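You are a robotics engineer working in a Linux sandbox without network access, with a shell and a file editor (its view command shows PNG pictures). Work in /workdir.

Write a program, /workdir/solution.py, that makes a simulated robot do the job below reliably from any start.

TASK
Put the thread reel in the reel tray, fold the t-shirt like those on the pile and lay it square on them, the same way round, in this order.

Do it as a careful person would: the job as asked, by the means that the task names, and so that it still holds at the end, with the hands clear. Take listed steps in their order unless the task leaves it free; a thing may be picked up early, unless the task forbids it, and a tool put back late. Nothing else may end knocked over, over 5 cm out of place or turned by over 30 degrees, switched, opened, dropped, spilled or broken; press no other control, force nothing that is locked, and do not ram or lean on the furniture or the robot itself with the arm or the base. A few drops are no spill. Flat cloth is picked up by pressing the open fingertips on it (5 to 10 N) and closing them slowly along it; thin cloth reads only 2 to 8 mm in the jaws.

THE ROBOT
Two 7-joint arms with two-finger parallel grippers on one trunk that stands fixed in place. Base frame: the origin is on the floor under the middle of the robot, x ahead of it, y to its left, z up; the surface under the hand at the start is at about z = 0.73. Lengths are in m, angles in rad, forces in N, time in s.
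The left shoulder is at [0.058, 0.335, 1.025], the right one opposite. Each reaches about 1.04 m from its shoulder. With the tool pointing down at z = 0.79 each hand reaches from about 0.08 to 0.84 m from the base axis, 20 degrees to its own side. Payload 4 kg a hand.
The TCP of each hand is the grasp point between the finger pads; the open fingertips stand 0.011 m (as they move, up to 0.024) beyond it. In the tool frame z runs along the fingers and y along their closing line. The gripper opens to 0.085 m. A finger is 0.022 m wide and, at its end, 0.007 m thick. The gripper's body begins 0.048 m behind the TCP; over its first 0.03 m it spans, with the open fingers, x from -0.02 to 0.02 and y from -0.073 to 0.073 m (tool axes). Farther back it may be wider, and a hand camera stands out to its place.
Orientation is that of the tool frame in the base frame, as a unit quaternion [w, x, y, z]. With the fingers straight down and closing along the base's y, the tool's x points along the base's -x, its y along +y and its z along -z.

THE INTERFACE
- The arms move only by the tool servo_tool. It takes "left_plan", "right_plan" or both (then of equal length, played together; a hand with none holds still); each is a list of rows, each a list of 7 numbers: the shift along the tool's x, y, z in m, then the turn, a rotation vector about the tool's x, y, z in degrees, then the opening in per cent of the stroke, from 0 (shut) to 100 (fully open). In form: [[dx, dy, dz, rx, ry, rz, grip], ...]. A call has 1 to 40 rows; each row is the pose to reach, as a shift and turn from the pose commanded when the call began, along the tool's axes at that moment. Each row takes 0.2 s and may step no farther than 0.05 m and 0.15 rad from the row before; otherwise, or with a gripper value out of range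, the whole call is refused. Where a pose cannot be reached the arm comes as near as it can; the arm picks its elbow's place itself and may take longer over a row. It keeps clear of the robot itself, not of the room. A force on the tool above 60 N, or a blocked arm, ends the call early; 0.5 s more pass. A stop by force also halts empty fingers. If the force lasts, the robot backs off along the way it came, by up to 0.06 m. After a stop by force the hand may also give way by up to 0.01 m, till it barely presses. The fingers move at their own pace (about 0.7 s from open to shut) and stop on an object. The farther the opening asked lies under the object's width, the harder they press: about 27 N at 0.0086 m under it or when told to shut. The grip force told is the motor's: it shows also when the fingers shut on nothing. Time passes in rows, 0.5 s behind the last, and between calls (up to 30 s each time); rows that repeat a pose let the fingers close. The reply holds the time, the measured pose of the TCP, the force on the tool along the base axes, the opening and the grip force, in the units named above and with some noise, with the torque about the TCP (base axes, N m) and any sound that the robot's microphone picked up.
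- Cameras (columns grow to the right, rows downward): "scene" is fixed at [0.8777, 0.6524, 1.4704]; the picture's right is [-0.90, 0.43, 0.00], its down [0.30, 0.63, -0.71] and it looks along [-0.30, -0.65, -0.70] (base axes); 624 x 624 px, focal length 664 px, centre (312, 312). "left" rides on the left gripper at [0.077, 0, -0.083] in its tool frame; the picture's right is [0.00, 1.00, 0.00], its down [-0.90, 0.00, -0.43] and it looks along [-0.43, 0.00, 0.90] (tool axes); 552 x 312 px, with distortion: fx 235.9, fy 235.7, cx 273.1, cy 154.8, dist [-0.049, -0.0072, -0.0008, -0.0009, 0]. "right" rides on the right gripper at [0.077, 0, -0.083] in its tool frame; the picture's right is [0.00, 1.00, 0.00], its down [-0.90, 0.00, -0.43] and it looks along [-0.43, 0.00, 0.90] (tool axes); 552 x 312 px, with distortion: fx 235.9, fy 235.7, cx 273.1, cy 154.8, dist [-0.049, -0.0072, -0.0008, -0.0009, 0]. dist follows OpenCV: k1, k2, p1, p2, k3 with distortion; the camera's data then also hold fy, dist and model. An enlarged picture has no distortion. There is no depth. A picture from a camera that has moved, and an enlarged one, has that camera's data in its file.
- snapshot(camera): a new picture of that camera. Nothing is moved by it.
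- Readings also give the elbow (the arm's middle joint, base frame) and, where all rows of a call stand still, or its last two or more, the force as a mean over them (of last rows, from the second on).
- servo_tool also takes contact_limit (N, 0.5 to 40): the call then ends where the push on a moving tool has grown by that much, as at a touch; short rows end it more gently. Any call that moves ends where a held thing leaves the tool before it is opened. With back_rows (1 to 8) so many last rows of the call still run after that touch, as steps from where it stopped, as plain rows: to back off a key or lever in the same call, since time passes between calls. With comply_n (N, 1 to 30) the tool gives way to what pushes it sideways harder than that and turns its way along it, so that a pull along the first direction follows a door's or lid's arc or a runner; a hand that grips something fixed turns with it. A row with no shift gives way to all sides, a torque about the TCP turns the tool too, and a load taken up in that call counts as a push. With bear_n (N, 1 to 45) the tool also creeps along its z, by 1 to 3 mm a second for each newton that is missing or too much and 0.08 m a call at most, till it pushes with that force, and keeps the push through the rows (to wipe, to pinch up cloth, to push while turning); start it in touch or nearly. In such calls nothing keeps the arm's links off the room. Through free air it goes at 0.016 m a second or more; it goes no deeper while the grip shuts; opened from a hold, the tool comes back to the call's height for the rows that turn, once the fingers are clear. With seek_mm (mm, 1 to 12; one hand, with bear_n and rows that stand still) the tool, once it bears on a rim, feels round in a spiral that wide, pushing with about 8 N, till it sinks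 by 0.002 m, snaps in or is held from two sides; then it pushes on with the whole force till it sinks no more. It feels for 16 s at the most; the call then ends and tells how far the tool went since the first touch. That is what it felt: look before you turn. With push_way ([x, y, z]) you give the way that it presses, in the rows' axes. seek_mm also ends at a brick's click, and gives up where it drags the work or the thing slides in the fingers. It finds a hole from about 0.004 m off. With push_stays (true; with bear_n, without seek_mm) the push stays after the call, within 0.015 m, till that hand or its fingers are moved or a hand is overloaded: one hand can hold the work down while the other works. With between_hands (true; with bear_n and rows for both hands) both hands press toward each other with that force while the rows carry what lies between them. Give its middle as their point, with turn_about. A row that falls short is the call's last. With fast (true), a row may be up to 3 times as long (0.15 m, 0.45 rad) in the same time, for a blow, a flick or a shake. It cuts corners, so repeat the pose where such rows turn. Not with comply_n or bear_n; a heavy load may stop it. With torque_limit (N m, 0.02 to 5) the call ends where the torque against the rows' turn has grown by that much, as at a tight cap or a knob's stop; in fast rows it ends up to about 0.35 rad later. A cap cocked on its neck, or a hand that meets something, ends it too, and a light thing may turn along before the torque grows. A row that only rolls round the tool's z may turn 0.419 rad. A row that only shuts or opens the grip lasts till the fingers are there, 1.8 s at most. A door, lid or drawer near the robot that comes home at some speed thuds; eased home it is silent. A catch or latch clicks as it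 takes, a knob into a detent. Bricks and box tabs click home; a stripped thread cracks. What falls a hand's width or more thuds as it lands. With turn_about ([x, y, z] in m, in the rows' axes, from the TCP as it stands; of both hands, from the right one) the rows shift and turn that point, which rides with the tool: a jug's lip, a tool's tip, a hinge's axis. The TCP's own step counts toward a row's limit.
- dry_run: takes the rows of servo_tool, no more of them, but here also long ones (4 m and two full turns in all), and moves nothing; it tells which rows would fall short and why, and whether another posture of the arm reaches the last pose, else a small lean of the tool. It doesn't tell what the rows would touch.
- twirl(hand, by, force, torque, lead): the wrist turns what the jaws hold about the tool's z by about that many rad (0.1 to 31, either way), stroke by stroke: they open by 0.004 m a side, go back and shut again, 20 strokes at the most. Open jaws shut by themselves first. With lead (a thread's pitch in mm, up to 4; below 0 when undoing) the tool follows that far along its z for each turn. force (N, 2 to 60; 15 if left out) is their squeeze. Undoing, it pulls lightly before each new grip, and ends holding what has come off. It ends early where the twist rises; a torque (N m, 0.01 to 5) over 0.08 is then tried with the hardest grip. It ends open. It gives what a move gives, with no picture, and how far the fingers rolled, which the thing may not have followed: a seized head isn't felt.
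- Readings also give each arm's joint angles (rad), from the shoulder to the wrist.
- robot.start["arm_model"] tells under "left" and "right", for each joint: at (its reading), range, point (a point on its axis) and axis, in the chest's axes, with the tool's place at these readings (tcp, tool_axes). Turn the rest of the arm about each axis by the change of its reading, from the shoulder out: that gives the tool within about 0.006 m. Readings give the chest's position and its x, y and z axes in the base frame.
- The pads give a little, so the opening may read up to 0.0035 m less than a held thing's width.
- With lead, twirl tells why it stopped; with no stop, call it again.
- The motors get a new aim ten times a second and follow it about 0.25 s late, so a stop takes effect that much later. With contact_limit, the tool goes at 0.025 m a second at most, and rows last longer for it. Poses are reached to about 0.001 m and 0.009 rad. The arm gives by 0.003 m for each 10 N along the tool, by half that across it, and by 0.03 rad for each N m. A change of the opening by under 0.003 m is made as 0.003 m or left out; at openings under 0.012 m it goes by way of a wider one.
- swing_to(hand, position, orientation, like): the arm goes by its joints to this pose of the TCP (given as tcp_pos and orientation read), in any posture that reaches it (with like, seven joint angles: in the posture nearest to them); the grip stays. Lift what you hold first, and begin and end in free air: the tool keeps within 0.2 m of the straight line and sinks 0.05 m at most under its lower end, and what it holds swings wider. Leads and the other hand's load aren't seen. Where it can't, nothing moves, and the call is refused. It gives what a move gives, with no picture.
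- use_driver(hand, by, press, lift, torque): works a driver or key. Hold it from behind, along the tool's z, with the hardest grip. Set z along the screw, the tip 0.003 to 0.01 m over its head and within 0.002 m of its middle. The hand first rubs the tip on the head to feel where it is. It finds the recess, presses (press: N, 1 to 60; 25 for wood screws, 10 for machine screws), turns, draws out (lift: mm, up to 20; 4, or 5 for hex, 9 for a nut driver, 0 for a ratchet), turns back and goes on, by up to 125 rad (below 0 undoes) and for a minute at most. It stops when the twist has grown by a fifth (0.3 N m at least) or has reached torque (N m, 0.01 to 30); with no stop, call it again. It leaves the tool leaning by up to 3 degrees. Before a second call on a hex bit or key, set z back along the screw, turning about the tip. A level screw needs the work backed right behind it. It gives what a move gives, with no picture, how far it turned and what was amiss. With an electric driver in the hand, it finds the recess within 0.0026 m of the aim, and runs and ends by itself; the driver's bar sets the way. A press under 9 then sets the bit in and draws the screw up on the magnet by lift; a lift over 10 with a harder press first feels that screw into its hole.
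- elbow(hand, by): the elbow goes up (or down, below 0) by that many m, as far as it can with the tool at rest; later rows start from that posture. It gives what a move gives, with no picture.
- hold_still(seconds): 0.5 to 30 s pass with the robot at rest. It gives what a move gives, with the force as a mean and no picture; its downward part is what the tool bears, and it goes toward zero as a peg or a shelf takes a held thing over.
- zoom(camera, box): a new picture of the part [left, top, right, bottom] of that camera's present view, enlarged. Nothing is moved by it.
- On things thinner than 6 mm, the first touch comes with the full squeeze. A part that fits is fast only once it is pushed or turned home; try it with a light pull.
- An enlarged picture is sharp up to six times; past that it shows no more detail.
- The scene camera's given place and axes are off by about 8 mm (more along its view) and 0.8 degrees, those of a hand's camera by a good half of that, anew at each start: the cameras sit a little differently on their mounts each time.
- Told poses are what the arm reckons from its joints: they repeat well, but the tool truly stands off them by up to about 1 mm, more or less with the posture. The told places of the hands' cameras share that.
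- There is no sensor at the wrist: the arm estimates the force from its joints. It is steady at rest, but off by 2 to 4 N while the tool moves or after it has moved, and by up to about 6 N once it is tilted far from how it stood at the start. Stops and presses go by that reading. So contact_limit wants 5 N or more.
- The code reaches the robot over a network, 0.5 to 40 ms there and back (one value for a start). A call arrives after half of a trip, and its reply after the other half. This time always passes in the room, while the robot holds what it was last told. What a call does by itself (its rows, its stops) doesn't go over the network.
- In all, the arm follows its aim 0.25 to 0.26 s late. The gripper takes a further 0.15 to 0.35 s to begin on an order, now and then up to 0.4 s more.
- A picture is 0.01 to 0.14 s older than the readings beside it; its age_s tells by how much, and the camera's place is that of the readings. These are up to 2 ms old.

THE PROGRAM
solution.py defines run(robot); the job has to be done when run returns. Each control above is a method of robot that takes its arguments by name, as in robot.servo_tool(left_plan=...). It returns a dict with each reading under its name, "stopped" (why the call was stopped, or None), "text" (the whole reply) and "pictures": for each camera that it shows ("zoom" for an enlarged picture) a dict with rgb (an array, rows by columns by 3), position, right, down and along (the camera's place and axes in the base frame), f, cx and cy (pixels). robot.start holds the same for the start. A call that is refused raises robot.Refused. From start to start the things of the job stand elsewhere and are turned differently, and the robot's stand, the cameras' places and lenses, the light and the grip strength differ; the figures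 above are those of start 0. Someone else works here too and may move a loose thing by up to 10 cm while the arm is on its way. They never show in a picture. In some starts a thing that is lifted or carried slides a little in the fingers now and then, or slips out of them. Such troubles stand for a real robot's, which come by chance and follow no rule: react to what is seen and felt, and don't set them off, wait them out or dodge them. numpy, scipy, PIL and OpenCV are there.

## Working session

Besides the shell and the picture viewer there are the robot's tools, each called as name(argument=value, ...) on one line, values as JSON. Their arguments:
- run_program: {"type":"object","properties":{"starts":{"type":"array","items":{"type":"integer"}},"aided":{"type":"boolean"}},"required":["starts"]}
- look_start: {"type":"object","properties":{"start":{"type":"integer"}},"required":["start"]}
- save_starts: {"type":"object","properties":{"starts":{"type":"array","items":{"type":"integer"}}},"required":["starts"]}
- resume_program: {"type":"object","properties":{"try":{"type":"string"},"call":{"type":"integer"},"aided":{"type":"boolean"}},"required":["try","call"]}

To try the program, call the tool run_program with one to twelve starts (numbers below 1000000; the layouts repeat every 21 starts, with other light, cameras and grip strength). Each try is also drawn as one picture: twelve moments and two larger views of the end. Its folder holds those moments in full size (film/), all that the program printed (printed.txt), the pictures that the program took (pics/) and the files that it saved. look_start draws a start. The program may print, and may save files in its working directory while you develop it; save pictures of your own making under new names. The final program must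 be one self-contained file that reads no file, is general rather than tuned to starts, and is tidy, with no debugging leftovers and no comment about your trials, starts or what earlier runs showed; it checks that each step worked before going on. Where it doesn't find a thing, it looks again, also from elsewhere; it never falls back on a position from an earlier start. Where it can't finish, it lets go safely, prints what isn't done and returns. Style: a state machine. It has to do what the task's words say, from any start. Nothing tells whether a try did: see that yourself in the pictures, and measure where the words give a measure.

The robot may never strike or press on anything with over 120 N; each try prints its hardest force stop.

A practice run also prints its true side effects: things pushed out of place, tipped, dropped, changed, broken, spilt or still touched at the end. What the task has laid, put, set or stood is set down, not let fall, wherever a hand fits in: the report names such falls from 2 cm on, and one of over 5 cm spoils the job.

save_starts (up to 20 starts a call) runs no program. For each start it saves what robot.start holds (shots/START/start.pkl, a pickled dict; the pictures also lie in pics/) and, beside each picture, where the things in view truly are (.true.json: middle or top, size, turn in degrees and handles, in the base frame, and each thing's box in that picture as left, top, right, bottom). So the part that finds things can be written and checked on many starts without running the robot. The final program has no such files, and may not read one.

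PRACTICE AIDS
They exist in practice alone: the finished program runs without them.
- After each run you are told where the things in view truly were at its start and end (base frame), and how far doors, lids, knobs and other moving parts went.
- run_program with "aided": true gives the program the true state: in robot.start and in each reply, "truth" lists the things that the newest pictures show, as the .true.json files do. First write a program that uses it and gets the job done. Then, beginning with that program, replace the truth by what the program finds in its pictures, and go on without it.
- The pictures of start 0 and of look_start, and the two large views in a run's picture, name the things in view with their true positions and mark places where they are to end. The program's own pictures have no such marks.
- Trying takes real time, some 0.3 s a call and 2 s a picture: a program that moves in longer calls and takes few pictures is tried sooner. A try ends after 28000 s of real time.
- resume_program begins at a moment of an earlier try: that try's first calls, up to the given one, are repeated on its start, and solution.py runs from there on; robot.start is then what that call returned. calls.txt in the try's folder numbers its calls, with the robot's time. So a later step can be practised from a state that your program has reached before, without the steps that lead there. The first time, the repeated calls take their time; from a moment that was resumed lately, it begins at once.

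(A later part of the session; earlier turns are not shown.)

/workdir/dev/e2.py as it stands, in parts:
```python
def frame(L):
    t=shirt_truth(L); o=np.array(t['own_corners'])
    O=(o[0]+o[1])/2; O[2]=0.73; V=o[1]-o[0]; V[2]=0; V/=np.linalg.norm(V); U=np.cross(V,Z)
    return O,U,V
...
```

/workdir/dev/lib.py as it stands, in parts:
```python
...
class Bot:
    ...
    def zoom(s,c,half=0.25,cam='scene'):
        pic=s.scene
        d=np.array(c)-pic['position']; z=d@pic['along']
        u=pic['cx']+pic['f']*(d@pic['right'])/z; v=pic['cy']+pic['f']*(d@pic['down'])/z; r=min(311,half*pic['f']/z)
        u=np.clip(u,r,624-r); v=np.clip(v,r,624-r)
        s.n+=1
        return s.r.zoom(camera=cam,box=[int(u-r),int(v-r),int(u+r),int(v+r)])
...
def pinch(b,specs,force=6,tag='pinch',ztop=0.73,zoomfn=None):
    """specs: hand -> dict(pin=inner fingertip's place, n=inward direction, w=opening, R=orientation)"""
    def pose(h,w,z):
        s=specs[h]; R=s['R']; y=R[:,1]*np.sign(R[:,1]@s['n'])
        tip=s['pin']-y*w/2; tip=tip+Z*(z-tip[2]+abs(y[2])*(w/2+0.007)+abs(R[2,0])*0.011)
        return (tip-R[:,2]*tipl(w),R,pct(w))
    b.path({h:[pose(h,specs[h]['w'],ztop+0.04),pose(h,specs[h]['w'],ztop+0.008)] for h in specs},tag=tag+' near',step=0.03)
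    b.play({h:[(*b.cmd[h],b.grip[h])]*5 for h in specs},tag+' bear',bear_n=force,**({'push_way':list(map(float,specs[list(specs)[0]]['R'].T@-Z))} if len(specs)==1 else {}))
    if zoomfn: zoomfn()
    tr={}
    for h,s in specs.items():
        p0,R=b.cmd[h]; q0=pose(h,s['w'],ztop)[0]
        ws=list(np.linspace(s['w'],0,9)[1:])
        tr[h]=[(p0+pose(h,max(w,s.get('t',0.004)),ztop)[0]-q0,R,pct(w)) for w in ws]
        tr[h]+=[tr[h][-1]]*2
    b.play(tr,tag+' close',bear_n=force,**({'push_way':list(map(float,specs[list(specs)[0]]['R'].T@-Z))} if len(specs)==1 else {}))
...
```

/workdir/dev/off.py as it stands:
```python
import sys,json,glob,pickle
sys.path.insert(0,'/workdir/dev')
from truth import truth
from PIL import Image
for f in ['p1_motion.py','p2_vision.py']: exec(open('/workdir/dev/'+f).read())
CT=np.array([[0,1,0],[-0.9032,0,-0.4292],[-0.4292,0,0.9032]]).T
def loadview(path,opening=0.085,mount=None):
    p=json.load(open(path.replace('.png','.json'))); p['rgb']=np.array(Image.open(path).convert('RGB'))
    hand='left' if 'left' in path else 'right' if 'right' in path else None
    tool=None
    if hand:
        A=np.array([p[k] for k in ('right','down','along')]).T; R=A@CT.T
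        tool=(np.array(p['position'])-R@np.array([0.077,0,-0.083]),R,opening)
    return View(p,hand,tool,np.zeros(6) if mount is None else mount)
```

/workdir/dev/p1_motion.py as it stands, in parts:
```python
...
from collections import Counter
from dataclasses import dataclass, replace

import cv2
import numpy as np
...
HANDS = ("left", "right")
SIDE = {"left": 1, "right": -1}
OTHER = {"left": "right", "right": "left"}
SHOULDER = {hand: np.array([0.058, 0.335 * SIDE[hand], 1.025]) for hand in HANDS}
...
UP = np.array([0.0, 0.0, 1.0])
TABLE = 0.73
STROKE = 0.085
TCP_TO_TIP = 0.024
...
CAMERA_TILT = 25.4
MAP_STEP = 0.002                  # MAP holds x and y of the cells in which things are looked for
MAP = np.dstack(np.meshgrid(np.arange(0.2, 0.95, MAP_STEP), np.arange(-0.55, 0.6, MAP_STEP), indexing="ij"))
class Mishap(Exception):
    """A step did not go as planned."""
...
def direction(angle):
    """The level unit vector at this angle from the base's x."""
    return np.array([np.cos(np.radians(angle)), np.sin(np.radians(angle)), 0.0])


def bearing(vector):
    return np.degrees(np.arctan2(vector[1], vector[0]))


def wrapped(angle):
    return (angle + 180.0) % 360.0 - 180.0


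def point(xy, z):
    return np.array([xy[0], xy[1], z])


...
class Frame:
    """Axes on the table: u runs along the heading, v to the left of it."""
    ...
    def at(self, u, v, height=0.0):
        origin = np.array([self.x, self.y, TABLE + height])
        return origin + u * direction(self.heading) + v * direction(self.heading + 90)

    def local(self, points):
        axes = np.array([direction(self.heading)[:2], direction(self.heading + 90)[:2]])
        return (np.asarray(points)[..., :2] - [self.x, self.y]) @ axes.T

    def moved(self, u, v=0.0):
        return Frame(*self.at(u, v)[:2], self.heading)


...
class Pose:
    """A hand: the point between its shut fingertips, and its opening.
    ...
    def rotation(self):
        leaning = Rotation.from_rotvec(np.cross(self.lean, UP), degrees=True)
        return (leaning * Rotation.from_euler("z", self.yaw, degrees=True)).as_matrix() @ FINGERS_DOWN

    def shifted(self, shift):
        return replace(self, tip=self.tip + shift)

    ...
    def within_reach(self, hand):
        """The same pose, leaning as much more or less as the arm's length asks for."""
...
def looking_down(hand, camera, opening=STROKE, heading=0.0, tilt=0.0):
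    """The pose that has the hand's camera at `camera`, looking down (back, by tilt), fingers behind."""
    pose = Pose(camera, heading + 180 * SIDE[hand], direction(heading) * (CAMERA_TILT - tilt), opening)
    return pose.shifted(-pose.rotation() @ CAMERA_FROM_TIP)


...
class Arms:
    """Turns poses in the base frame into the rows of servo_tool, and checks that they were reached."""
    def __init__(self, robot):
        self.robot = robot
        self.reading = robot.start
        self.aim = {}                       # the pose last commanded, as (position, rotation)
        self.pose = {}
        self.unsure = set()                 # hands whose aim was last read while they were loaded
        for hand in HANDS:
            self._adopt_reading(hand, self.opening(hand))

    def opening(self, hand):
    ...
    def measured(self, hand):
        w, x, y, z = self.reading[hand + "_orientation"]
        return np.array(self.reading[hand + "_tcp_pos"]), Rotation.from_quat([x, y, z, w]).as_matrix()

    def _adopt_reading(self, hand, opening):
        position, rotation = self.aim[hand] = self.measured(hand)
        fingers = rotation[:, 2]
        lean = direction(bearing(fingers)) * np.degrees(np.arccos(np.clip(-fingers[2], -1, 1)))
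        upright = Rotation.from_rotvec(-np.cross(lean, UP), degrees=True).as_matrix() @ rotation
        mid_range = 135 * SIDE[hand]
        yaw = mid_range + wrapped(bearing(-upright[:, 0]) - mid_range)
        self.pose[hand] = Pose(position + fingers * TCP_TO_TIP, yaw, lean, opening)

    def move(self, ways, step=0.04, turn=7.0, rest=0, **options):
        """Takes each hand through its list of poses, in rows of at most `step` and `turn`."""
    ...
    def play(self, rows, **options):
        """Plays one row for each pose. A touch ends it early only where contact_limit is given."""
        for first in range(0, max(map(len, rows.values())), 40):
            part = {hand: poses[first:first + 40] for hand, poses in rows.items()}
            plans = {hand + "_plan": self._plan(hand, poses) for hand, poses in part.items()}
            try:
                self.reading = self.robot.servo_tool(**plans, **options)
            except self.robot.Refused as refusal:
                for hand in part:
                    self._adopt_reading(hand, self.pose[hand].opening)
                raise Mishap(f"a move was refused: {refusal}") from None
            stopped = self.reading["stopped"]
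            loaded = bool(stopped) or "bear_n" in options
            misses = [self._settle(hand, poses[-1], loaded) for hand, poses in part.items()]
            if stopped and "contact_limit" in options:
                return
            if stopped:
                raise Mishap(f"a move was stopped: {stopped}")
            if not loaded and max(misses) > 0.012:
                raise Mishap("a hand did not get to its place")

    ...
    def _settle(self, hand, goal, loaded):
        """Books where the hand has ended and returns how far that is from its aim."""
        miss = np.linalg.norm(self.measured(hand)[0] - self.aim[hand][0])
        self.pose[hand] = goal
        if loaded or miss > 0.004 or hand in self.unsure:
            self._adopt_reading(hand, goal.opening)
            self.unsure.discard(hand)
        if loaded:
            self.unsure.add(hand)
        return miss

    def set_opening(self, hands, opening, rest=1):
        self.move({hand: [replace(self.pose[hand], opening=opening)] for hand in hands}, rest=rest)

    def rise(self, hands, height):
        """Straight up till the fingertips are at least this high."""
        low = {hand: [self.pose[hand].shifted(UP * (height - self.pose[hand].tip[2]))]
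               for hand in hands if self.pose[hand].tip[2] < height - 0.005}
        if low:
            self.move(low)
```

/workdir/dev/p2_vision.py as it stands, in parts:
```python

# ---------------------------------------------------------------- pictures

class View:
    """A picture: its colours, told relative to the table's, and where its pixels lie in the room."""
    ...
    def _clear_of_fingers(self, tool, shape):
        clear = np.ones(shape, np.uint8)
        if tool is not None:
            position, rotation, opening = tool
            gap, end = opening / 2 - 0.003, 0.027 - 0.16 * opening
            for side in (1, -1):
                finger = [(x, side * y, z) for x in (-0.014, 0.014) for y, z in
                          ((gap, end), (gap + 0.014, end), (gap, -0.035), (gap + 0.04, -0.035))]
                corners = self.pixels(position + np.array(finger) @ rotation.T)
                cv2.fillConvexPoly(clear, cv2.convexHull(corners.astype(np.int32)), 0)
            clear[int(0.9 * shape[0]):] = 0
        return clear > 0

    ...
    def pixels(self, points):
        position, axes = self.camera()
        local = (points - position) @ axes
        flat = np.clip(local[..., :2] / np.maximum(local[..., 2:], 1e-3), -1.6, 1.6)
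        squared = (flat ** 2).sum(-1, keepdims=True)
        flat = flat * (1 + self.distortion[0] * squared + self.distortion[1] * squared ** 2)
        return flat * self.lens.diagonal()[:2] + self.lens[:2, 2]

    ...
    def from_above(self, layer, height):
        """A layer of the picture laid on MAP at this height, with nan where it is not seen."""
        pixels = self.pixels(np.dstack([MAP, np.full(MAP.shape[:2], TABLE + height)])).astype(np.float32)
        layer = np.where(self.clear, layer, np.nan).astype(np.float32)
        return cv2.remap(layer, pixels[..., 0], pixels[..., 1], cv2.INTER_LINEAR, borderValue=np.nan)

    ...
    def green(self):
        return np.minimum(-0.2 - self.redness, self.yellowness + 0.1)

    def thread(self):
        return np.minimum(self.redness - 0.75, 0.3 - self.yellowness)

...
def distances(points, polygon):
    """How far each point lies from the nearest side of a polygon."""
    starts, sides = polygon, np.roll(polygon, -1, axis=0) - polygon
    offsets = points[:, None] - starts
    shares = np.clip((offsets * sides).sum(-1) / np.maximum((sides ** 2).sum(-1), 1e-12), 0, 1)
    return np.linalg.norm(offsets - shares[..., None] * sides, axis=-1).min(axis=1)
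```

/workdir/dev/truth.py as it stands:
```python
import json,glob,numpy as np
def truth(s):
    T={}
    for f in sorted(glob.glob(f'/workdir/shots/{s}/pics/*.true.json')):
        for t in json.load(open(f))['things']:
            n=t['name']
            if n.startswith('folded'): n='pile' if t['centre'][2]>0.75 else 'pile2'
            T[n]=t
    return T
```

View /workdir/pics/s.jpg

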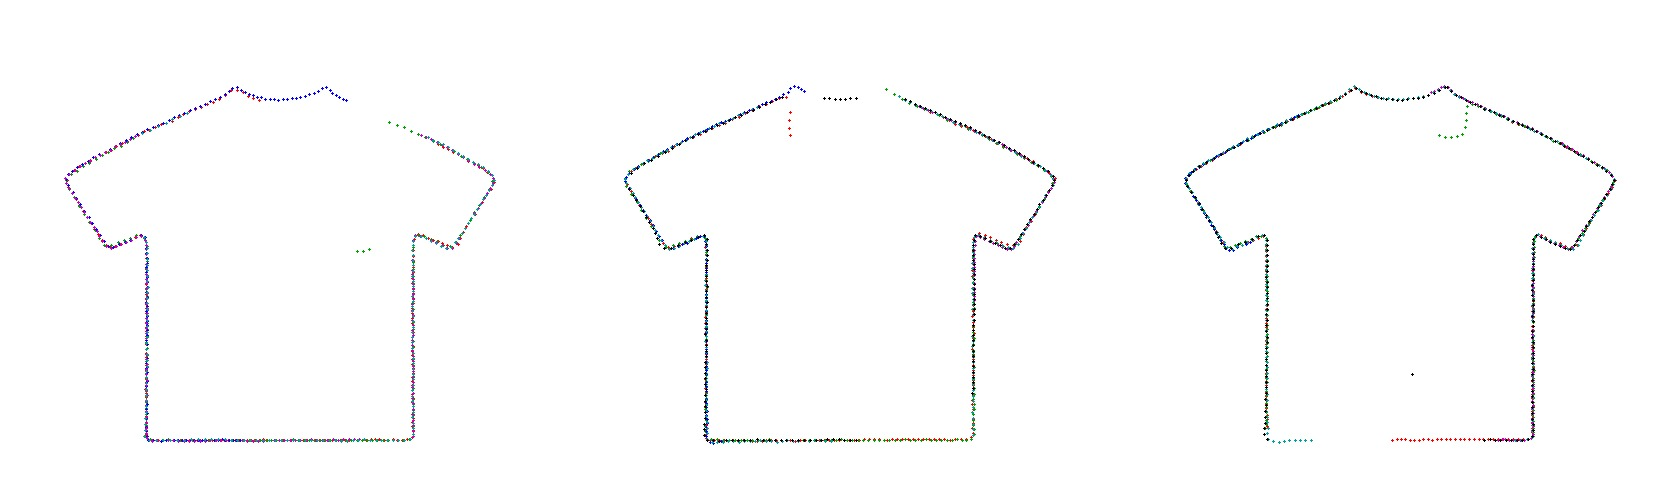

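```bash
cd /workdir/dev; python3 - <<'E'
s=open('p2_vision.py').read()
s=s.replace("opening / 2 - 0.003, 0.027 - 0.16 * opening","opening / 2 - 0.007, 0.031 - 0.16 * opening").replace("(-0.014, 0.014)","(-0.017, 0.017)").replace("gap + 0.014, end","gap + 0.021, end").replace("gap + 0.04, -0.035","gap + 0.045, -0.035")
s+='''

# ---------------------------------------------------------------- finding things

def shirt_shape(left=1.0, right=1.0):
    """The shirt's outline in its own frame, with its sides folded in to these widths."""
    shape = np.vstack([HALF_SHIRT, (HALF_SHIRT * [1, -1])[::-1]])
    return np.column_stack([shape[:, 0], np.clip(shape[:, 1], -right, left)])


def match_shape(views, shape):
    """The frame in which a shape best covers the cloth seen, to a few mm and degrees."""
    cloth = sum(np.nan_to_num(view.from_above(np.sign(view.cloth()), CLOTH_HEIGHT)) for view in views)
    cloth = np.clip(cloth, -1, 1)[::2, ::2]
    cell, reach, best = 2 * MAP_STEP, 110, (-np.inf, None)
    for heading in range(-35, 36, 5):
        corners = np.array([Frame(0, 0, heading).at(u, v)[1::-1] for u, v in shape]) / cell + reach
        inside = cv2.fillPoly(np.zeros((2 * reach + 1,) * 2, np.float32), [corners.round().astype(np.int32)], 1)
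        pattern = 2 * inside - cv2.dilate(inside, np.ones((11, 11), np.uint8))
        score = cv2.filter2D(cloth, -1, pattern, borderType=cv2.BORDER_CONSTANT)
        row, column = np.unravel_index(score.argmax(), score.shape)
        best = max(best, (score.max(), Frame(*MAP[2 * row, 2 * column], heading)), key=lambda pair: pair[0])
    return best[1]


def fit_shape(views, shape, calibrate=False):
    """Fits a shape to the cloth's edges. Gives its frame, the cloth's blobs and the share of them on it.

    With calibrate, the mounts of the hands' cameras are fitted too, and left in the views.
    """
    rough = match_shape(views, shape)
    contour = (shape * 1000).astype(np.float32)
    blobs = [blob for view in views for blob in view.blobs(view.cloth(), CLOTH_HEIGHT)
             if blob.area > 0.003 and blob.seen.any()
             and cv2.pointPolygonTest(contour, tuple(rough.local(blob.centre) * 1000), True) > -10]
    if not blobs:
        raise Mishap("the shirt is not in view")

    def frame_of(values):
        return Frame(rough.x + values[0] / 1000, rough.y + values[1] / 1000, rough.heading + values[2])

    def misfit(values):
        if calibrate:
            for view in views:
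                view.mount = values[3:].reshape(2, 6)[HANDS.index(view.hand)] * MOUNT_SPREAD
        edges = np.vstack([blob.edge()[::2] for blob in blobs])
        return np.concatenate([distances(frame_of(values).local(edges), shape) * 1000, values[3:]])

    values = np.zeros(15 if calibrate else 3)
    for tolerance in (10.0, 2.0):
        values = least_squares(misfit, values, loss="cauchy", f_scale=tolerance, max_nfev=30).x
    return frame_of(values), blobs, np.mean(misfit(values) < 7)


@dataclass(frozen=True)
class Box:
    """A rectangle about the origin of a frame."""
    frame: Frame
    length: float
    width: float

    def corners(self):
        return np.array([(-1, -1), (1, -1), (1, 1), (-1, 1)]) * [self.length / 2, self.width / 2]

    @property
    def centre(self):
        return np.array([self.frame.x, self.frame.y])


def fit_box(blob, heading=0.0):
    """The rectangle that best fits a blob's edge, turned by less than 45 degrees from `heading`."""
    edge = blob.edge()
    centre, _, angle = cv2.minAreaRect((edge * 1000).astype(np.float32))
    angle = heading + (angle - heading + 45) % 90 - 45
    size = np.ptp(Frame(0, 0, angle).local(edge), axis=0) * 1000

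    def box_of(values):
        return Box(Frame(*values[:2] / 1000, values[2]), *values[3:] / 1000)

    def misfit(values):
        box = box_of(values)
        return distances(box.frame.local(edge), box.corners()) * 1000

    return box_of(least_squares(misfit, [*centre, angle, *size], loss="soft_l1", f_scale=2.0).x)


def find_pile(view):
    """The blob of folded shirts: the cloth that has a print on it."""
    for blob in view.blobs(view.cloth(), PILE_HEIGHT):
        inside = cv2.fillPoly(np.zeros(view.clear.shape, np.uint8), [blob.pixels.round().astype(np.int32)], 1)
        redness = view.redness[inside > 0]
        if 0.012 < blob.area < 0.06 and np.mean(redness > np.median(redness) + 0.15) > 0.02:
            return blob
    return None


def find_tray(view):
    return next((blob for blob in view.blobs(view.green(), TRAY_RIM) if 0.003 < blob.area < 0.025), None)


def find_upright_reel(view, floor=0.0):
    """The middle of the reel's top: a disc of bare wood with none around it."""
    wood = view.from_above(view.wood(), floor + REEL_HEIGHT)
    radius = np.hypot(*np.mgrid[-12:13, -12:13]) * MAP_STEP
    disc, ring = radius <= REEL_RADIUS, (radius > REEL_RADIUS) & (radius < 1.45 * REEL_RADIUS)
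    score = cv2.filter2D(np.nan_to_num(wood), -1, disc / disc.sum() - ring / ring.sum())
    hidden = cv2.filter2D(np.isnan(wood).astype(np.float32), -1, ring / ring.sum())
    score -= hidden
    near_best = score > score.max() - 0.05
    peak = MAP[np.unravel_index(score.argmax(), score.shape)]
    near_best &= np.linalg.norm(MAP - peak, axis=-1) < REEL_RADIUS
    return MAP[near_best].mean(axis=0) if score.max() > 0.55 else None
'''
open('p2_vision.py','w').write(s)
s=open('p1_motion.py').read()
s=s.replace('''MAP_STEP =''','''MOUNT_SPREAD = np.array([0.003, 0.003, 0.007, 0.4, 0.4, 0.4])    # how far a camera may sit off
HALF_SHIRT = np.array([(0.0, 0.1335), (0.206, 0.1335), (0.19, 0.1725), (0.266, 0.218),
                       (0.332, 0.088), (0.353, 0.046), (0.341, 0.02)])      # from the hem's middle
CLOTH_HEIGHT = 0.004
PILE_HEIGHT = 0.034               # where the pile is widest
TRAY_RIM = 0.021
REEL_RADIUS, REEL_HEIGHT = 0.016, 0.042
MAP_STEP =''')
open('p1_motion.py','w').write(s)
E
cat > t3.py <<'E'
exec(open('/workdir/dev/off.py').read())
import time
np.set_printoptions(precision=1,suppress=True,linewidth=200)
for s in [0,7,8,10,11,14,16,18]:
    T=truth(s); o=np.array(T['yellow t-shirt']['own_corners']); O=(o[0]+o[1])/2
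    F0=Frame(O[0],O[1],bearing(o[1]-o[0])-90)
    V={n:loadview(f'/workdir/runs/006_start{s}/pics/{n}.png') for n in ['000_left','000_right','006_left','007_right','010_left','011_right']}
    t=time.time(); F,bl,sh=fit_shape(list(V.values())[:4],shirt_shape(),True)
    print(s,'shirt err',F0.local([F.x,F.y])*1000,round(F.heading-F0.heading,1),round(sh,2),len(bl),'t',round(time.time()-t,1),V['000_left'].mount/MOUNT_SPREAD,V['000_right'].mount/MOUNT_SPREAD)
    V['010_left'].mount=V['000_left'].mount; V['011_right'].mount=V['000_right'].mount
    P=Frame(*T['pile']['centre'][:2],T['pile']['yaw']+90); tt=T['reel tray']; tr=np.array((tt.get('top') or tt.get('centre'))[:2])
    for n,v in V.items():
        out=''
        b=find_pile(v)
        if b: x=fit_box(b); out+=f' pile {b.whole} {P.local(x.centre)*1000} {x.frame.heading-P.heading:.1f} {x.length*1000:.0f}x{x.width*1000:.0f} low {P.local(T["pile2"]["centre"])*1000} {T["pile2"]["yaw"]-T["pile"]["yaw"]}'
        b=find_tray(v)
        if b: out+=f' tray {b.whole} {(b.centre-tr)*1000} {b.area:.4f}'
        r=find_upright_reel(v)
        if r is not None: out+=f' reel {(r-T["thread reel"]["centre"][:2])*1000}'
        print('    ',n,out)
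E
time python3 t3.py
```

```text
0 shirt err [1.6 1.6] -0.1 1.0 4 t 0.4 [-0.3 -1.5 -0.6 -1.9 -0.   1.8] [ 0.1 -0.8  0.8 -0.2 -1.6  0.1]
     000_left  tray True [-2.7  7.8] 0.0113
     000_right  pile True [-7.6  2. ] -1.3 164x150 low [-0.5 -7. ] -2.0 tray True [-4.5  0.9] 0.0102 reel [2.5 1.3]
     006_left  tray False [-22.7  29.5] 0.0043
     007_right  pile False [-1.5  1.4] 1.2 159x152 low [-0.5 -7. ] -2.0
     010_left  reel [2. 2.]
     011_right  pile True [-4.6  1.1] -1.8 162x151 low [-0.5 -7. ] -2.0
7 shirt err [-1.6  0.4] 0.2 1.0 4 t 0.4 [ 0.3 -0.6 -1.1 -1.5  0.1 -0.7] [ 0.8  2.2 -1.8 -0.9 -0.3  0. ]
     000_left  tray False [ 4.  28.4] 0.0075 reel [-4.  2.]
     000_right  pile False [-10.   -0.7] -0.8 169x151 low [-0.6 -2.9] -3.0 tray False [-3.7 10.9] 0.0080 reel [-4.2 -0.6]
     006_left  pile True [-1.8  3.8] 1.5 159x164 low [-0.6 -2.9] -3.0 tray False [-20.7   6.7] 0.0071 reel [-2.  2.]
     007_right  pile True [-4.4 -1.4] -2.0 162x154 low [-0.6 -2.9] -3.0
     010_left  reel [-2.  2.]
     011_right  pile True [-8.8 -2.2] -3.2 166x156 low [-0.6 -2.9] -3.0
8 shirt err [-0.4 -1.8] 0.3 1.0 4 t 0.4 [ 0.1  1.4  0.5  0.  -0.3 -1.2] [-0.6  0.3  0.8 -2.2 -1.1 -0.1]
     000_left  tray False [-21.4  -3.4] 0.0066 reel [-2. -1.]
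     000_right  pile True [-7.2 -0.4] -0.5 165x151 low [ -3.2 -12.2] -3.0 tray True [-4.6  0.6] 0.0103
     006_left  tray False [-22.3  22. ] 0.0049 reel [-0.3 -2.9]
     007_right  pile False [-0.8 -1.4] 2.3 157x153 low [ -3.2 -12.2] -3.0
     010_left 
     011_right  pile False [-5.7 -0.6] -1.1 162x152 low [ -3.2 -12.2] -3.0
10 shirt err [1.5 0.2] -0.3 1.0 4 t 0.4 [ 0.1 -0.9  1.7 -1.4  0.3  0. ] [-0.2  0.8 -0.1 -0.4 -1.   0.8]
     000_left  tray False [-21.2  -5.4] 0.0064 reel [1.7 0.3]
     000_right  pile True [-7.7  0.3] -0.4 163x151 low [ -3. -10.] -2.0 tray False [-2.   6.6] 0.0089
     006_left  reel [3. 0.]
     007_right  pile False [20.7  0.9] 2.8 113x155 low [ -3. -10.] -2.0 tray False [-22.1  -1.4] 0.0057
     010_left  reel [4. 0.]
     011_right  pile False [-3.1 -1.4] 2.1 158x153 low [ -3. -10.] -2.0
11 shirt err [0.9 0.9] -0.1 1.0 4 t 0.4 [ 0.5  1.  -0.2 -0.3  0.3  1.5] [-1.2 -0.3 -1.  -1.1 -0.3  0.5]
     000_left 
     000_right  pile True [-6.5  1.1] -0.7 162x151 low [ -3.6 -11.1] -3.0 tray False [-3.6  0.9] 0.0100
     006_left  tray False [-2.2  9.1] 0.0105 reel [1. 0.]
     007_right  pile False [-2.5 -0.9] 2.6 159x153 low [ -3.6 -11.1] -3.0 tray False [-3.9 -0.9] 0.0091
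     010_left 
     011_right  pile True [-4.5  0.1] -1.5 160x151 low [ -3.6 -11.1] -3.0 tray False [-28.3  -0.6] 0.0047
14 shirt err [-0.5  1. ] 0.1 1.0 4 t 0.3 [ 0.3  0.8 -1.8 -0.1 -0.7  0.4] [-1.5 -0.1  0.1  0.9  0.3  0.6]
     000_left  tray False [-5.4  6.9] 0.0111 reel [-0.7  0.3]
     000_right  pile True [-8.7 -0.4] -2.2 164x151 low [-0.6 -2.9] -3.0 tray True [-5.7 -1.4] 0.0101
     006_left  tray False [-10.4  44.4] 0.0035 reel [-2.5  1. ]
     007_right  pile False [-3.2 -0.1] -0.2 158x152 low [-0.6 -2.9] -3.0 tray False [-31.8  -0.3] 0.0041 reel [0. 0.]
     010_left 
     011_right  pile True [-8.2 -0.1] -1.6 164x151 low [-0.6 -2.9] -3.0
16 shirt err [-0.8  1.2] 0.1 1.0 4 t 0.4 [-0.2  1.  -1.2 -1.2 -1.2 -2. ] [-0.8  0.5 -0.  -0.5  0.2 -0.1]
     000_left  tray True [-4.   6.7] 0.0114 reel [-0.2  1.6]
     000_right  pile False [-9.7  1.7] 0.4 172x150 low [ -2.8 -11.1] -3.0 tray False [-1.3 21. ] 0.0063 reel [0. 0.]
     006_left  tray False [-22.9  34.4] 0.0037 reel [0.3 1.3]
     007_right  pile False [-3.3  1.7] 0.0 160x152 low [ -2.8 -11.1] -3.0
     010_left  reel [-2.2  0.4]
     011_right  pile True [-6.5  1.5] -2.2 163x151 low [ -2.8 -11.1] -3.0
18 shirt err [ 0.3 -0.7] -0.4 1.0 4 t 0.3 [ 0.7 -1.3  0.8  0.6 -0.1 -1.1] [ 2.6  1.5 -0.9 -1.6  0.7  2.2]
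     000_left  tray False [-12.9  -0.9] 0.0090 reel [ 1. -2.]
     000_right  pile True [-10.3  -0.9] -0.3 167x151 low [ -1.9 -16. ] -2.0 tray False [-4.   5.1] 0.0086 reel [ 1.5 -4. ]
     006_left  tray False [-15.4  27.3] 0.0052 reel [ 2.4 -1.2]
     007_right  pile False [-4.9 -1. ] 0.9 161x152 low [ -1.9 -16. ] -2.0 reel [ 3. -1.]
     010_left 
     011_right  pile True [-7.4 -1.2] -1.5 164x151 low [ -1.9 -16. ] -2.0
real	0m6.078s
user	0m8.104s
sys	0m0.396s
```

```bash
cd /workdir/dev; python3 - <<'E'
s=open('p1_motion.py').read()
s=s.replace('''        for hand in HANDS:
            self._adopt_reading(hand, self.opening(hand))
''','''        for hand in HANDS:                  # the last joint tells on which turn the wrist stands
            yaw = SIDE[hand] * (150 - np.degrees(self.reading[hand + "_joint angles"][6]))
            self._adopt_reading(hand, Pose(UP, yaw, UP, self.opening(hand)))
''').replace("def _adopt_reading(self, hand, opening):","def _adopt_reading(self, hand, like):").replace('''        mid_range = 135 * SIDE[hand]
        yaw = mid_range + wrapped(bearing(-upright[:, 0]) - mid_range)
        self.pose[hand] = Pose(position + fingers * TCP_TO_TIP, yaw, lean, opening)
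''','''        yaw = like.yaw + wrapped(bearing(-upright[:, 0]) - like.yaw)
        self.pose[hand] = Pose(position + fingers * TCP_TO_TIP, yaw, lean, like.opening)
''').replace("self._adopt_reading(hand, self.pose[hand].opening)","self._adopt_reading(hand, self.pose[hand])").replace("self._adopt_reading(hand, goal.opening)","self._adopt_reading(hand, goal)")
s=s.replace("from dataclasses import dataclass, replace\n","from dataclasses import dataclass, replace\nfrom enum import Enum, auto\n")
open('p1_motion.py','w').write(s)
s=open('p2_vision.py').read()
s=s.replace('''            clear[int(0.9 * shape[0]):] = 0
''','''            if opening < 0.06:
                held = np.array(np.meshgrid((-0.04, 0.03), (-0.024, 0.024), (-0.03, 0.04))).reshape(3, -1).T
                corners = self.pixels(position + held @ rotation.T)
                cv2.fillConvexPoly(clear, cv2.convexHull(corners.astype(np.int32)), 0)
            clear[int(0.9 * shape[0]):] = 0
''')
s+='''

def find_lying_reel(view):
    """The middle of a small patch of red thread in light surroundings."""
    for blob in view.blobs(view.thread(), REEL_RADIUS):
        turns = np.linspace(0, 360, 24, endpoint=False)
        ring = view.pixels(np.array([point(blob.centre, TABLE) + 0.04 * direction(turn) for turn in turns]))
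        columns, rows = np.clip(ring.round().astype(int), 0, np.array(view.clear.shape[::-1]) - 1).T
        if 2.5e-4 < blob.area < 2e-3 and np.mean(view.light[rows, columns] > 0.3) > 0.75:
            return blob.centre
    return None
'''
open('p2_vision.py','w').write(s)
E
cat > p3_job.py <<'E'


# ---------------------------------------------------------------- the job

CLEAR = TABLE + 0.11              # fingertips this high pass over everything
REEL_REACH = 0.9
CARRY = 0.06
HELD_CLOTH = 0.0006


class State(Enum):
    SURVEY = auto()
    FIND_REEL = auto()
    GRASP_REEL = auto()
    PLACE_REEL = auto()
    CHECK_REEL = auto()
    CHECK_SIDES = auto()
    FOLD_SIDE = auto()
    FOLD_HEM = auto()
    CHECK_PACKET = auto()
    LAY_PACKET = auto()
    CHECK_PILE = auto()
    DONE = auto()


@dataclass(frozen=True, eq=False)
class Pinch:
    """A grip on cloth: one fingertip holds it down at `pin` while the other comes in along `inward`."""
    pin: np.ndarray
    inward: np.ndarray
    yaw: float
    lean: np.ndarray
    opening: float

    def pose(self, opening, height):
        """The hand at this opening, with its lower fingertip this high above the pin."""
        pose = Pose(self.pin, self.yaw, self.lean, opening)
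        across, closing, fingers = pose.rotation().T
        shift = -closing * np.sign(closing @ self.inward) * opening / 2
        shift[2] = height + abs(closing[2]) * (opening / 2 + 0.007) + abs(across[2]) * 0.011
        return pose.shifted(shift + fingers * 1.7 * opening ** 2)       # open fingers are shorter


def reach(hand, xy):
    return np.linalg.norm(np.asarray(xy)[:2] - SHOULDER[hand][:2])


def nearer_hand(xy):
    return min(HANDS, key=lambda hand: reach(hand, xy))


def reel_pose(hand, xy, height, lean, opening):
    """The hand leaning away from its shoulder, with its grasp point this high above a place."""
    outward = bearing(point(xy, 0) - SHOULDER[hand])
    pose = Pose(point(xy, TABLE + height), outward + 180 * SIDE[hand], direction(outward) * lean, opening)
    return pose.shifted(pose.rotation()[:, 2] * TCP_TO_TIP)


class Job:
    def __init__(self, robot):
        self.robot = robot
        self.arms = Arms(robot)
        self.visits = Counter()
        self.mount = {hand: np.zeros(6) for hand in HANDS}
        self.shirt = self.pile = self.packet = None
        self.reel = self.tray = None
        self.upright = True
        self.carrier = self.relay = self.lean = None
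        self.folded = set()
        self.side = None

    # ------------------------------------------------------------ looking

    def view(self, hand, reply=None):
        picture = (reply or self.robot.snapshot(camera=hand))["pictures"][hand]
        return View(picture, hand, (*self.arms.measured(hand), self.arms.opening(hand)), self.mount[hand])

    def park(self, hand):
        pose = looking_down(hand, np.array([0.45, 0.37 * SIDE[hand], TABLE + 0.38]))
        if np.linalg.norm(self.arms.pose[hand].tip - pose.tip) > 0.01:
            self.arms.rise(HANDS, CLEAR)
            self.arms.move({hand: [pose]})

    def look(self, hand, xy, height):
        """A picture from straight above a place."""
        self.park(OTHER[hand])
        self.arms.rise([hand], CLEAR)
        self.arms.move({hand: [looking_down(hand, point(xy, TABLE + height))]}, rest=1)
        return self.view(hand)

    def note_reel(self, view):
        """Books the reel's place if the view shows it."""
        for upright, finder in ((True, find_upright_reel), (False, find_lying_reel)):
            place = finder(view)
            if place is not None:
                self.reel, self.upright = place, upright
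                return True
        return False

    def measure(self, finder, xy, name):
        """The whole blob of a thing near a place, seen from above it by the right hand."""
        for height in (0.3, 0.42, 0.3, 0.42):
            blob = finder(self.look("right", xy - [0.07 if height < 0.4 else 0.09, 0], height))
            if blob and blob.whole and np.linalg.norm(blob.centre - xy) < 0.03:
                return blob
            xy = blob.centre if blob else xy + [0.05, 0]
        raise Mishap(f"the {name} was not found")

    # ------------------------------------------------------------ survey

    def survey(self):
        """Finds everything, and learns from the shirt's outline how the hands' cameras sit."""
        again = self.visits[State.SURVEY] - 1
        views = [self.view(hand, None if again else self.robot.start) for hand in HANDS]
        self.arms.rise(HANDS, CLEAR)
        place = {hand: [0.58 + 0.07 * again * (-1) ** again, 0.21 * SIDE[hand]] for hand in HANDS}
        self.arms.move({hand: [looking_down(hand, point(place[hand], TABLE + 0.42))] for hand in HANDS}, rest=1)
        views += [self.view(hand) for hand in HANDS]
        shirt, _, share = fit_shape(views, shirt_shape(), calibrate=True)
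        if share < 0.85:
            raise Mishap("no flat shirt was made out")
        self.shirt = shirt
        self.mount = {view.hand: view.mount for view in views}
        for view in views:
            self.note_reel(view)
            tray, pile = find_tray(view), find_pile(view)
            if tray and (tray.whole or self.tray is None):
                self.tray = tray.centre
            if pile and (pile.whole or self.pile is None):
                self.pile = fit_box(pile)
        if self.tray is None or self.pile is None:
            raise Mishap("the tray or the pile was not found")
        return State.FIND_REEL if self.reel is None else State.GRASP_REEL

    # ------------------------------------------------------------ the reel

    def find_reel(self):
        places = [] if self.reel is None else [self.reel - [0.06, 0]]
        places += [np.array([x, y]) for y in (0.3, 0.0, -0.28) for x in (0.42, 0.68)]
        for place in places:
            if self.note_reel(self.look(nearer_hand(place), place, 0.36)):
                return State.CHECK_REEL if np.linalg.norm(self.reel - self.tray) < 0.06 else State.GRASP_REEL
        raise Mishap("the reel was not found")

    def grasp_height(self):
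        return 0.034 if self.upright else 0.028

    def plan_trip(self):
        """Picks the hand and its lean. Where no hand reaches both ends, the reel changes hands on the table."""
        self.carrier = min(HANDS, key=lambda hand: max(reach(hand, self.reel), reach(hand, self.tray)))
        self.relay = None
        if max(reach(self.carrier, self.reel), reach(self.carrier, self.tray)) > REEL_REACH:
            self.carrier = nearer_hand(self.reel)
            self.relay = self.shirt.at(0.11, 0.2 * SIDE[self.carrier])[:2]
        ends = [self.reel, self.tray if self.relay is None else self.relay]
        self.lean = 38.0
        for end in sorted(ends, key=lambda end: reach(self.carrier, end)):
            pose = reel_pose(self.carrier, end, self.grasp_height(), self.lean, STROKE)
            self.lean = np.linalg.norm(pose.within_reach(self.carrier).lean)

    def over_reel(self, xy, lift, opening):
        return reel_pose(self.carrier, xy, self.grasp_height() + lift, self.lean, opening)

    def holds_reel(self):
        return 0.02 < self.arms.opening(self.carrier) < 0.056

    def grasp_reel(self):
        arms = self.arms
        for _ in range(4):
            self.plan_trip()
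            hand, aimed = self.carrier, self.reel
            self.park(OTHER[hand])
            arms.move({hand: [self.over_reel(aimed, 0.11, STROKE), self.over_reel(aimed, 0.06, STROKE)]}, rest=1)
            if not self.note_reel(self.view(hand)):
                return State.FIND_REEL
            if np.linalg.norm(self.reel - aimed) < 0.012:
                break
        else:
            raise Mishap("the reel's place is not steady")
        arms.move({hand: [self.over_reel(self.reel, lift, 0.07) for lift in (0.04, 0.0)]}, step=0.015)
        arms.set_opening([hand], 0.018, rest=2)
        if not self.holds_reel():
            raise Mishap("the fingers missed the reel")
        arms.move({hand: [self.over_reel(self.reel, CARRY, 0.018)]}, step=0.02)
        return State.PLACE_REEL

    def sight_tray(self):
        """Carries the reel up to the tray, and measures the tray from there."""
        hand = self.carrier
        for lift in (CARRY, CARRY, 0.14, 0.14, 0.22):
            outward = direction(bearing(point(self.tray, 0) - SHOULDER[hand]))[:2]
            self.arms.move({hand: [self.over_reel(self.tray - (0.04 + lift) * outward, lift, 0.018)]},
                           step=0.03, rest=1)
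            tray = find_tray(self.view(hand))
            if tray:
                self.tray = tray.centre
                if tray.whole:
                    return
        raise Mishap("the tray was not found")

    def place_reel(self):
        arms, hand = self.arms, self.carrier
        if self.relay is None:
            self.sight_tray()
        place = self.tray if self.relay is None else self.relay
        arms.move({hand: [self.over_reel(place, lift, 0.018) for lift in (CARRY, 0.03)]}, step=0.03)
        self.reel = place
        if not self.holds_reel():
            raise Mishap("the reel slipped from the fingers")
        arms.move({hand: [self.over_reel(place, -0.006, 0.018)]}, step=0.004, contact_limit=6)
        arms.set_opening([hand], arms.opening(hand) + 0.02, rest=2)
        arms.rise([hand], CLEAR)
        return State.CHECK_REEL if self.relay is None else State.GRASP_REEL

    def check_reel(self):
        tray = self.measure(find_tray, self.tray, "tray")
        self.tray = tray.centre
        if not self.note_reel(tray.view):
            return State.FIND_REEL
        inside = np.abs(fit_box(tray).frame.local(self.reel)).max() < 0.04
        return State.CHECK_SIDES if inside else State.GRASP_REEL

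    # ------------------------------------------------------------ the shirt

    def pinch(self, pinches, force=6.0, thickness=0.004):
        """Presses the open fingertips on the cloth and shuts them slowly along it."""
        arms = self.arms
        arms.move({hand: [grip.pose(grip.opening, height) for height in (0.07, 0.035, 0.008)]
                   for hand, grip in pinches.items()})
        bearing_down = {"bear_n": force}
        if len(pinches) == 1:
            (hand,) = pinches
            bearing_down["push_way"] = (arms.aim[hand][1].T @ -UP).tolist()
        arms.play({hand: [arms.pose[hand]] * 7 for hand in pinches}, **bearing_down)
        rows = {}
        for hand, grip in pinches.items():
            start = grip.pose(grip.opening, 0).tip
            openings = [*np.linspace(grip.opening, 0, 9)[1:], 0, 0]
            rows[hand] = [replace(arms.pose[hand].shifted(grip.pose(max(opening, thickness), 0).tip - start),
                                  opening=opening) for opening in openings]
        arms.play(rows, **bearing_down)
        self.check_hold(pinches)

    def check_hold(self, hands):
        if min(self.arms.opening(hand) for hand in hands) < HELD_CLOTH:
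            raise Mishap("a hand has no cloth in its fingers")

    def let_go(self, hands, opening, stroke):
        """Opens a little and strokes the pinched edge flat on the way out."""
        arms = self.arms
        arms.set_opening(hands, opening, rest=0)
        arms.move({hand: [arms.pose[hand].shifted(stroke), arms.pose[hand].shifted(stroke + 0.03 * UP)]
                   for hand in hands}, step=0.012)
        arms.rise(hands, CLEAR)

    def half_width(self):
        return 0.079

    def check_sides(self):
        middle = self.shirt.at(0.1, 0)[:2]
        view = self.look(nearer_hand(middle), middle, 0.43)
        limits = [self.half_width() if side in self.folded else 1.0 for side in (1, -1)]
        self.shirt, blobs, share = fit_shape([view], shirt_shape(*limits))
        edge = self.shirt.local(np.vstack([blob.edge() for blob in blobs]))
        self.debug = dict(share=share, edge=edge)
        for self.side in (-1, 1):
            if self.side not in self.folded:
                return State.FOLD_SIDE
        return State.FOLD_HEM

    def fold_side(self):
        """One hand takes the sleeve, the other the hem's corner, and they turn the side over together."""
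        shirt, side, line = self.shirt, self.side, self.half_width() + 0.007
        far = "left" if side > 0 else "right"
        pins = {far: (0.257, 0.194), OTHER[far]: (0.016, 0.1165)}
        inward = direction(shirt.heading - 90 * side)
        yaw = {hand: shirt.heading + 180 * SIDE[hand] for hand in HANDS}
        self.pinch({hand: Pinch(shirt.at(u, side * v), inward, yaw[hand], 3 * inward, 0.032)
                    for hand, (u, v) in pins.items()})

        def on_arc(hand, angle):
            u, v = pins[hand]
            along, up = (v - line) * direction(angle)[:2]
            lean = -20 * np.clip((angle - 60) / 120, 0, 1) * inward
            return Pose(shirt.at(u, side * (line + along), max(0.004 + 0.85 * up, 0.014)), yaw[hand], lean, 0.0)

        self.arms.move({hand: [on_arc(hand, angle) for angle in (15, 45, 70, 90, 110, 135, 160, 180)]
                        for hand in pins}, step=0.02)
        self.folded.add(side)
        self.let_go(pins, 0.016, 0.028 * inward)
        return State.CHECK_SIDES

    def fold_hem(self):
        """Both hands take the hem, draw the shirt within easy reach and lay the hem on the neck."""
        shirt, pin, across, end = self.shirt, 0.02, 0.053, 0.315
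        ahead = direction(shirt.heading)

        def held(hand, u, height, pitch):
            lean = pitch * ahead - 9 * SIDE[hand] * direction(shirt.heading + 90)
            return Pose(shirt.at(u, across * SIDE[hand], height), shirt.heading + 240 * SIDE[hand], lean, 0.0)

        self.arms.move({hand: [replace(held(hand, pin, 0.16, 4), opening=0.036).shifted(0.1 * direction(90 * SIDE[hand]))]
                        for hand in HANDS})
        starts = {hand: held(hand, pin, 0.006, 4) for hand in HANDS}
        self.pinch({hand: Pinch(pose.tip, ahead, pose.yaw, pose.lean, 0.036) for hand, pose in starts.items()})
        draw = np.clip(shirt.at(0.343, 0)[0] - 0.62, 0.02, 0.12)
        self.arms.move({hand: [held(hand, pin, 0.015, 0), held(hand, pin - draw, 0.02, 0)] for hand in HANDS},
                       step=0.015)
        middle, radius = (end + pin) / 2 - draw, (end - pin) / 2

        def on_arc(hand, angle):
            along, up = radius * direction(angle)[:2]
            return held(hand, middle - along, max(0.85 * up, 0.02), -20 * np.clip((angle - 60) / 120, 0, 1))

        self.arms.move({hand: [on_arc(hand, angle) for angle in (25, 50, 70, 90, 110, 130, 150, 165, 180)]
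                        for hand in HANDS}, step=0.02)
        self.shirt = shirt.moved(0.006 - draw)
        self.let_go(HANDS, 0.018, 0.025 * ahead + 0.004 * UP)
        return State.CHECK_PACKET

    def check_packet(self):
        def find_packet(view):
            expected = self.shirt.at(0.26, 0)[:2]
            blobs = [blob for blob in view.blobs(view.cloth(), 0.015) if blob.area > 0.01]
            return min(blobs, key=lambda blob: np.linalg.norm(blob.centre - expected), default=None)

        self.pile = fit_box(self.measure(find_pile, self.pile.centre, "pile"))
        self.packet = fit_box(self.measure(find_packet, self.shirt.at(0.26, 0)[:2], "folded shirt"))
        return State.LAY_PACKET

    def lay_packet(self):
        """Lifts the packet by its fold till it hangs, turns it round and lays it down towards the robot."""
        arms, hand, inset, hang = self.arms, "right", 0.036, 0.147
        start = self.packet.frame.moved(inset - self.packet.length / 2)
        ahead, yaw = direction(start.heading), start.heading - 90
        self.pinch({hand: Pinch(start.at(0, 0), ahead, yaw, 32 * ahead, 0.055)}, force=5.0, thickness=0.008)
        lift = [Pose(start.at(0.08 * (1 - direction(angle)[0]), 0, 0.006 + 0.165 * direction(angle)[1]), yaw,
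                     32 * (1 - angle / 90) * ahead, 0.0) for angle in (10, 30, 50, 70, 90)]
        arms.move({hand: lift + [lift[-1].shifted(0.05 * UP)]}, step=0.02)
        self.check_hold([hand])
        pile = self.pile.frame.moved(0.005)
        ahead, yaw = direction(pile.heading), pile.heading - 270
        far, near = 0.095, -0.065
        arms.move({hand: [Pose(pile.at(far, 0, 0.04 + hang + 0.025), yaw, 0 * ahead, 0.0)]}, step=0.02, rest=3)
        self.check_hold([hand])
        arms.move({hand: [Pose(pile.at(far + (near - far) * direction(angle)[1], 0,
                                       0.055 + (hang - 0.015) * direction(angle)[0]), yaw, angle / 3 * ahead, 0.0)
                          for angle in (0, 15, 30, 45, 60, 75, 90)]}, step=0.015)
        self.let_go([hand], 0.025, -0.035 * ahead + 0.004 * UP)
        return State.CHECK_PILE

    def check_pile(self):
        view = self.look("right", self.pile.centre - [0.07, 0], 0.34)
        return State.DONE

    # ------------------------------------------------------------ the state machine

    def run(self, state=State.SURVEY):
        while state is not State.DONE:
            self.visits[state] += 1
            try:
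                state = getattr(self, state.name.lower())()
            except Mishap as mishap:
                print("Not done:", state.name, mishap)
                return


def run(robot):
    Job(robot).run()
E
cat > log.py <<'E'


# ======== dev logger
import pickle as _pk, base64 as _b64
np.set_printoptions(precision=3,suppress=True,linewidth=200)
ZOOM=set(); RESUME=None; SCENE=None
class Spy:
    def __init__(s,r):
        s.r=r; s.start=r.start; s.Refused=r.Refused; s.n=0; s.state=''; s.job=None; s.last=r.start
        s.scene=SCENE or {k:v for k,v in r.start['pictures']['scene'].items() if k!='rgb'}
    def truth(s,L,names=('yellow t-shirt',)):
        for t in L.get('truth',[]):
            if t['name'] in names and 'own_corners' in t: print('      T own',[c for c in t['own_corners']],'neck',t['neck'],'top',t['top_z'],'corners',[c[:2] for c in t['corners']],{k:v for k,v in t.items() if k not in('own_corners','neck','corners','top_z','name','centre','box')})
    def zoomat(s,c,half):
        pic={k:np.array(v) for k,v in s.scene.items()}
        d=np.array(c)-pic['position']; z=d@pic['along']
        u=pic['cx']+pic['f']*(d@pic['right'])/z; v=pic['cy']+pic['f']*(d@pic['down'])/z; r=min(311,half*pic['f']/z)
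        u=np.clip(u,r,624-r); v=np.clip(v,r,624-r); s.n+=1
        s.truth(s.r.zoom(camera='scene',box=[int(u-r),int(v-r),int(u+r),int(v+r)]))
    def servo_tool(s,**kw):
        s.last=L=s.r.servo_tool(**kw); s.n+=1
        hs=[h for h in HANDS if h+'_plan' in kw]; out=[]
        for h in hs:
            p,R=s.job.arms.aim[h]; w,x,y,z=L[h+'_orientation']; Rm=Rotation.from_quat([x,y,z,w]).as_matrix(); tip=np.array(L[h+'_tcp_pos'])+Rm[:,2]*0.024
            out.append(f"| {h[0]} {tip} e{np.linalg.norm(L[h+'_tcp_pos']-p)*1000:.0f}/{np.degrees(Rotation.from_matrix(Rm.T@R).magnitude()):.0f} F{L[h+'_contact_force'][2]:.0f} o{L[h+'_opening']*1000:.1f} q3,7 {L[h+'_joint angles'][2]:.1f},{L[h+'_joint angles'][6]:.1f}")
        print(f"[{s.n}] t={L['clock']:.0f} n{len(kw[hs[0]+'_plan'])}",*[k for k in kw if 'plan' not in k][:1],L['stopped'] or '',*[l[:160] for l in L['text'].split('\n') if not l.startswith(('left_','right_','clock','chest','left joints','right joints'))],*out)
        tips=[np.array(L[h+'_tcp_pos']) for h in hs]
        if s.state in ZOOM and min(t[2] for t in tips)<(1.0 if s.state=='lay_packet' else 0.83):
            c=np.mean(tips,0); c[2]=(c[2]+0.73)/2; s.zoomat(c,0.2 if len(hs)>1 else 0.15)
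        return L
    def snapshot(s,**kw):
        L=s.r.snapshot(**kw); s.n+=1; print(f'[{s.n}] snap',kw['camera'])
        if s.state.startswith('check'): s.truth(L)
        return L
    def __getattr__(s,k):
        def f(**kw):
            s.n+=1; print(f'[{s.n}]',k); return getattr(s.r,k)(**kw)
        return f
def _wrap(name):
    f=getattr(Job,name)
    def g(j):
        j.robot.state=name; print('==',name,'after call',j.robot.n)
        d={k:v for k,v in j.__dict__.items() if k not in('robot','arms','visits','debug')}
        enc=lambda v: ('F',v.x,v.y,v.heading) if isinstance(v,Frame) else ('B',enc(v.frame),v.length,v.width) if isinstance(v,Box) else v
        _pk.dump((name,{k:enc(v) for k,v in d.items()},{h:(p.tip,p.yaw,p.lean,p.opening) for h,p in j.arms.pose.items()},j.robot.scene),open(f'state_{j.robot.n:03d}_{name}.pkl','wb'))
        try: r=f(j)
        except Mishap as m: print('   MISHAP',m); raise
        fr=lambda F: f'({F.x:.3f},{F.y:.3f},{F.heading:.1f})'
        bx=lambda b: f'{fr(b.frame)} {b.length:.3f}x{b.width:.3f}'
        if name=='survey': print('   shirt',fr(j.shirt),'pile',bx(j.pile),'tray',j.tray,'reel',j.reel,j.upright)
        if name in('grasp_reel','check_reel'): print('   reel',j.reel,j.upright,'tray',j.tray,j.carrier,j.lean,j.relay)
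        if name=='check_packet': print('   packet',bx(j.packet),'pile',bx(j.pile))
        if name=='check_sides':
            e=j.debug['edge']; print('   shirt',fr(j.shirt),'share',round(j.debug['share'],2),'u',e[:,0].min().round(3),e[:,0].max().round(3))
            for sg in(1,-1): print('     side',sg,[int(1000*np.max(sg*e[(e[:,0]>a)&(e[:,0]<a+.04),1],initial=0)) for a in np.arange(0,.33,.04)])
        return r
    setattr(Job,name,g)
for _s in State:
    if _s is not State.DONE: _wrap(_s.name.lower())
def run(robot):
    global SCENE
    if RESUME: name,d,poses,SCENE=_pk.loads(_b64.b64decode(RESUME))
    spy=Spy(robot); j=Job(spy); spy.job=j
    if not RESUME: return j.run()
    dec=lambda v: Frame(*v[1:]) if isinstance(v,tuple) and v[:1]==('F',) else Box(dec(v[1]),*v[2:]) if isinstance(v,tuple) and v[:1]==('B',) else v
    j.__dict__.update({k:dec(v) for k,v in d.items()})
    for h in HANDS: j.arms._adopt_reading(h,Pose(*poses[h]))
    j.run(State[name.upper()])
E
cat > dev.sh <<'E'
#!/bin/bash
# dev.sh "zoomstates" [statefile] [extra.py]
cd /workdir/dev; cat p1_motion.py p2_vision.py p3_job.py $3 log.py > /workdir/solution.py
echo "ZOOM=set('$1'.split(','))" >> /workdir/solution.py
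[ -n "$2" ] && echo "RESUME='$(base64 -w0 $2)'" >> /workdir/solution.py
python3 -m py_compile /workdir/solution.py; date
E
chmod +x dev.sh; ./dev.sh fold_side,fold_hem,lay_packet,place_reel
```

```text
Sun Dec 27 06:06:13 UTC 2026
```

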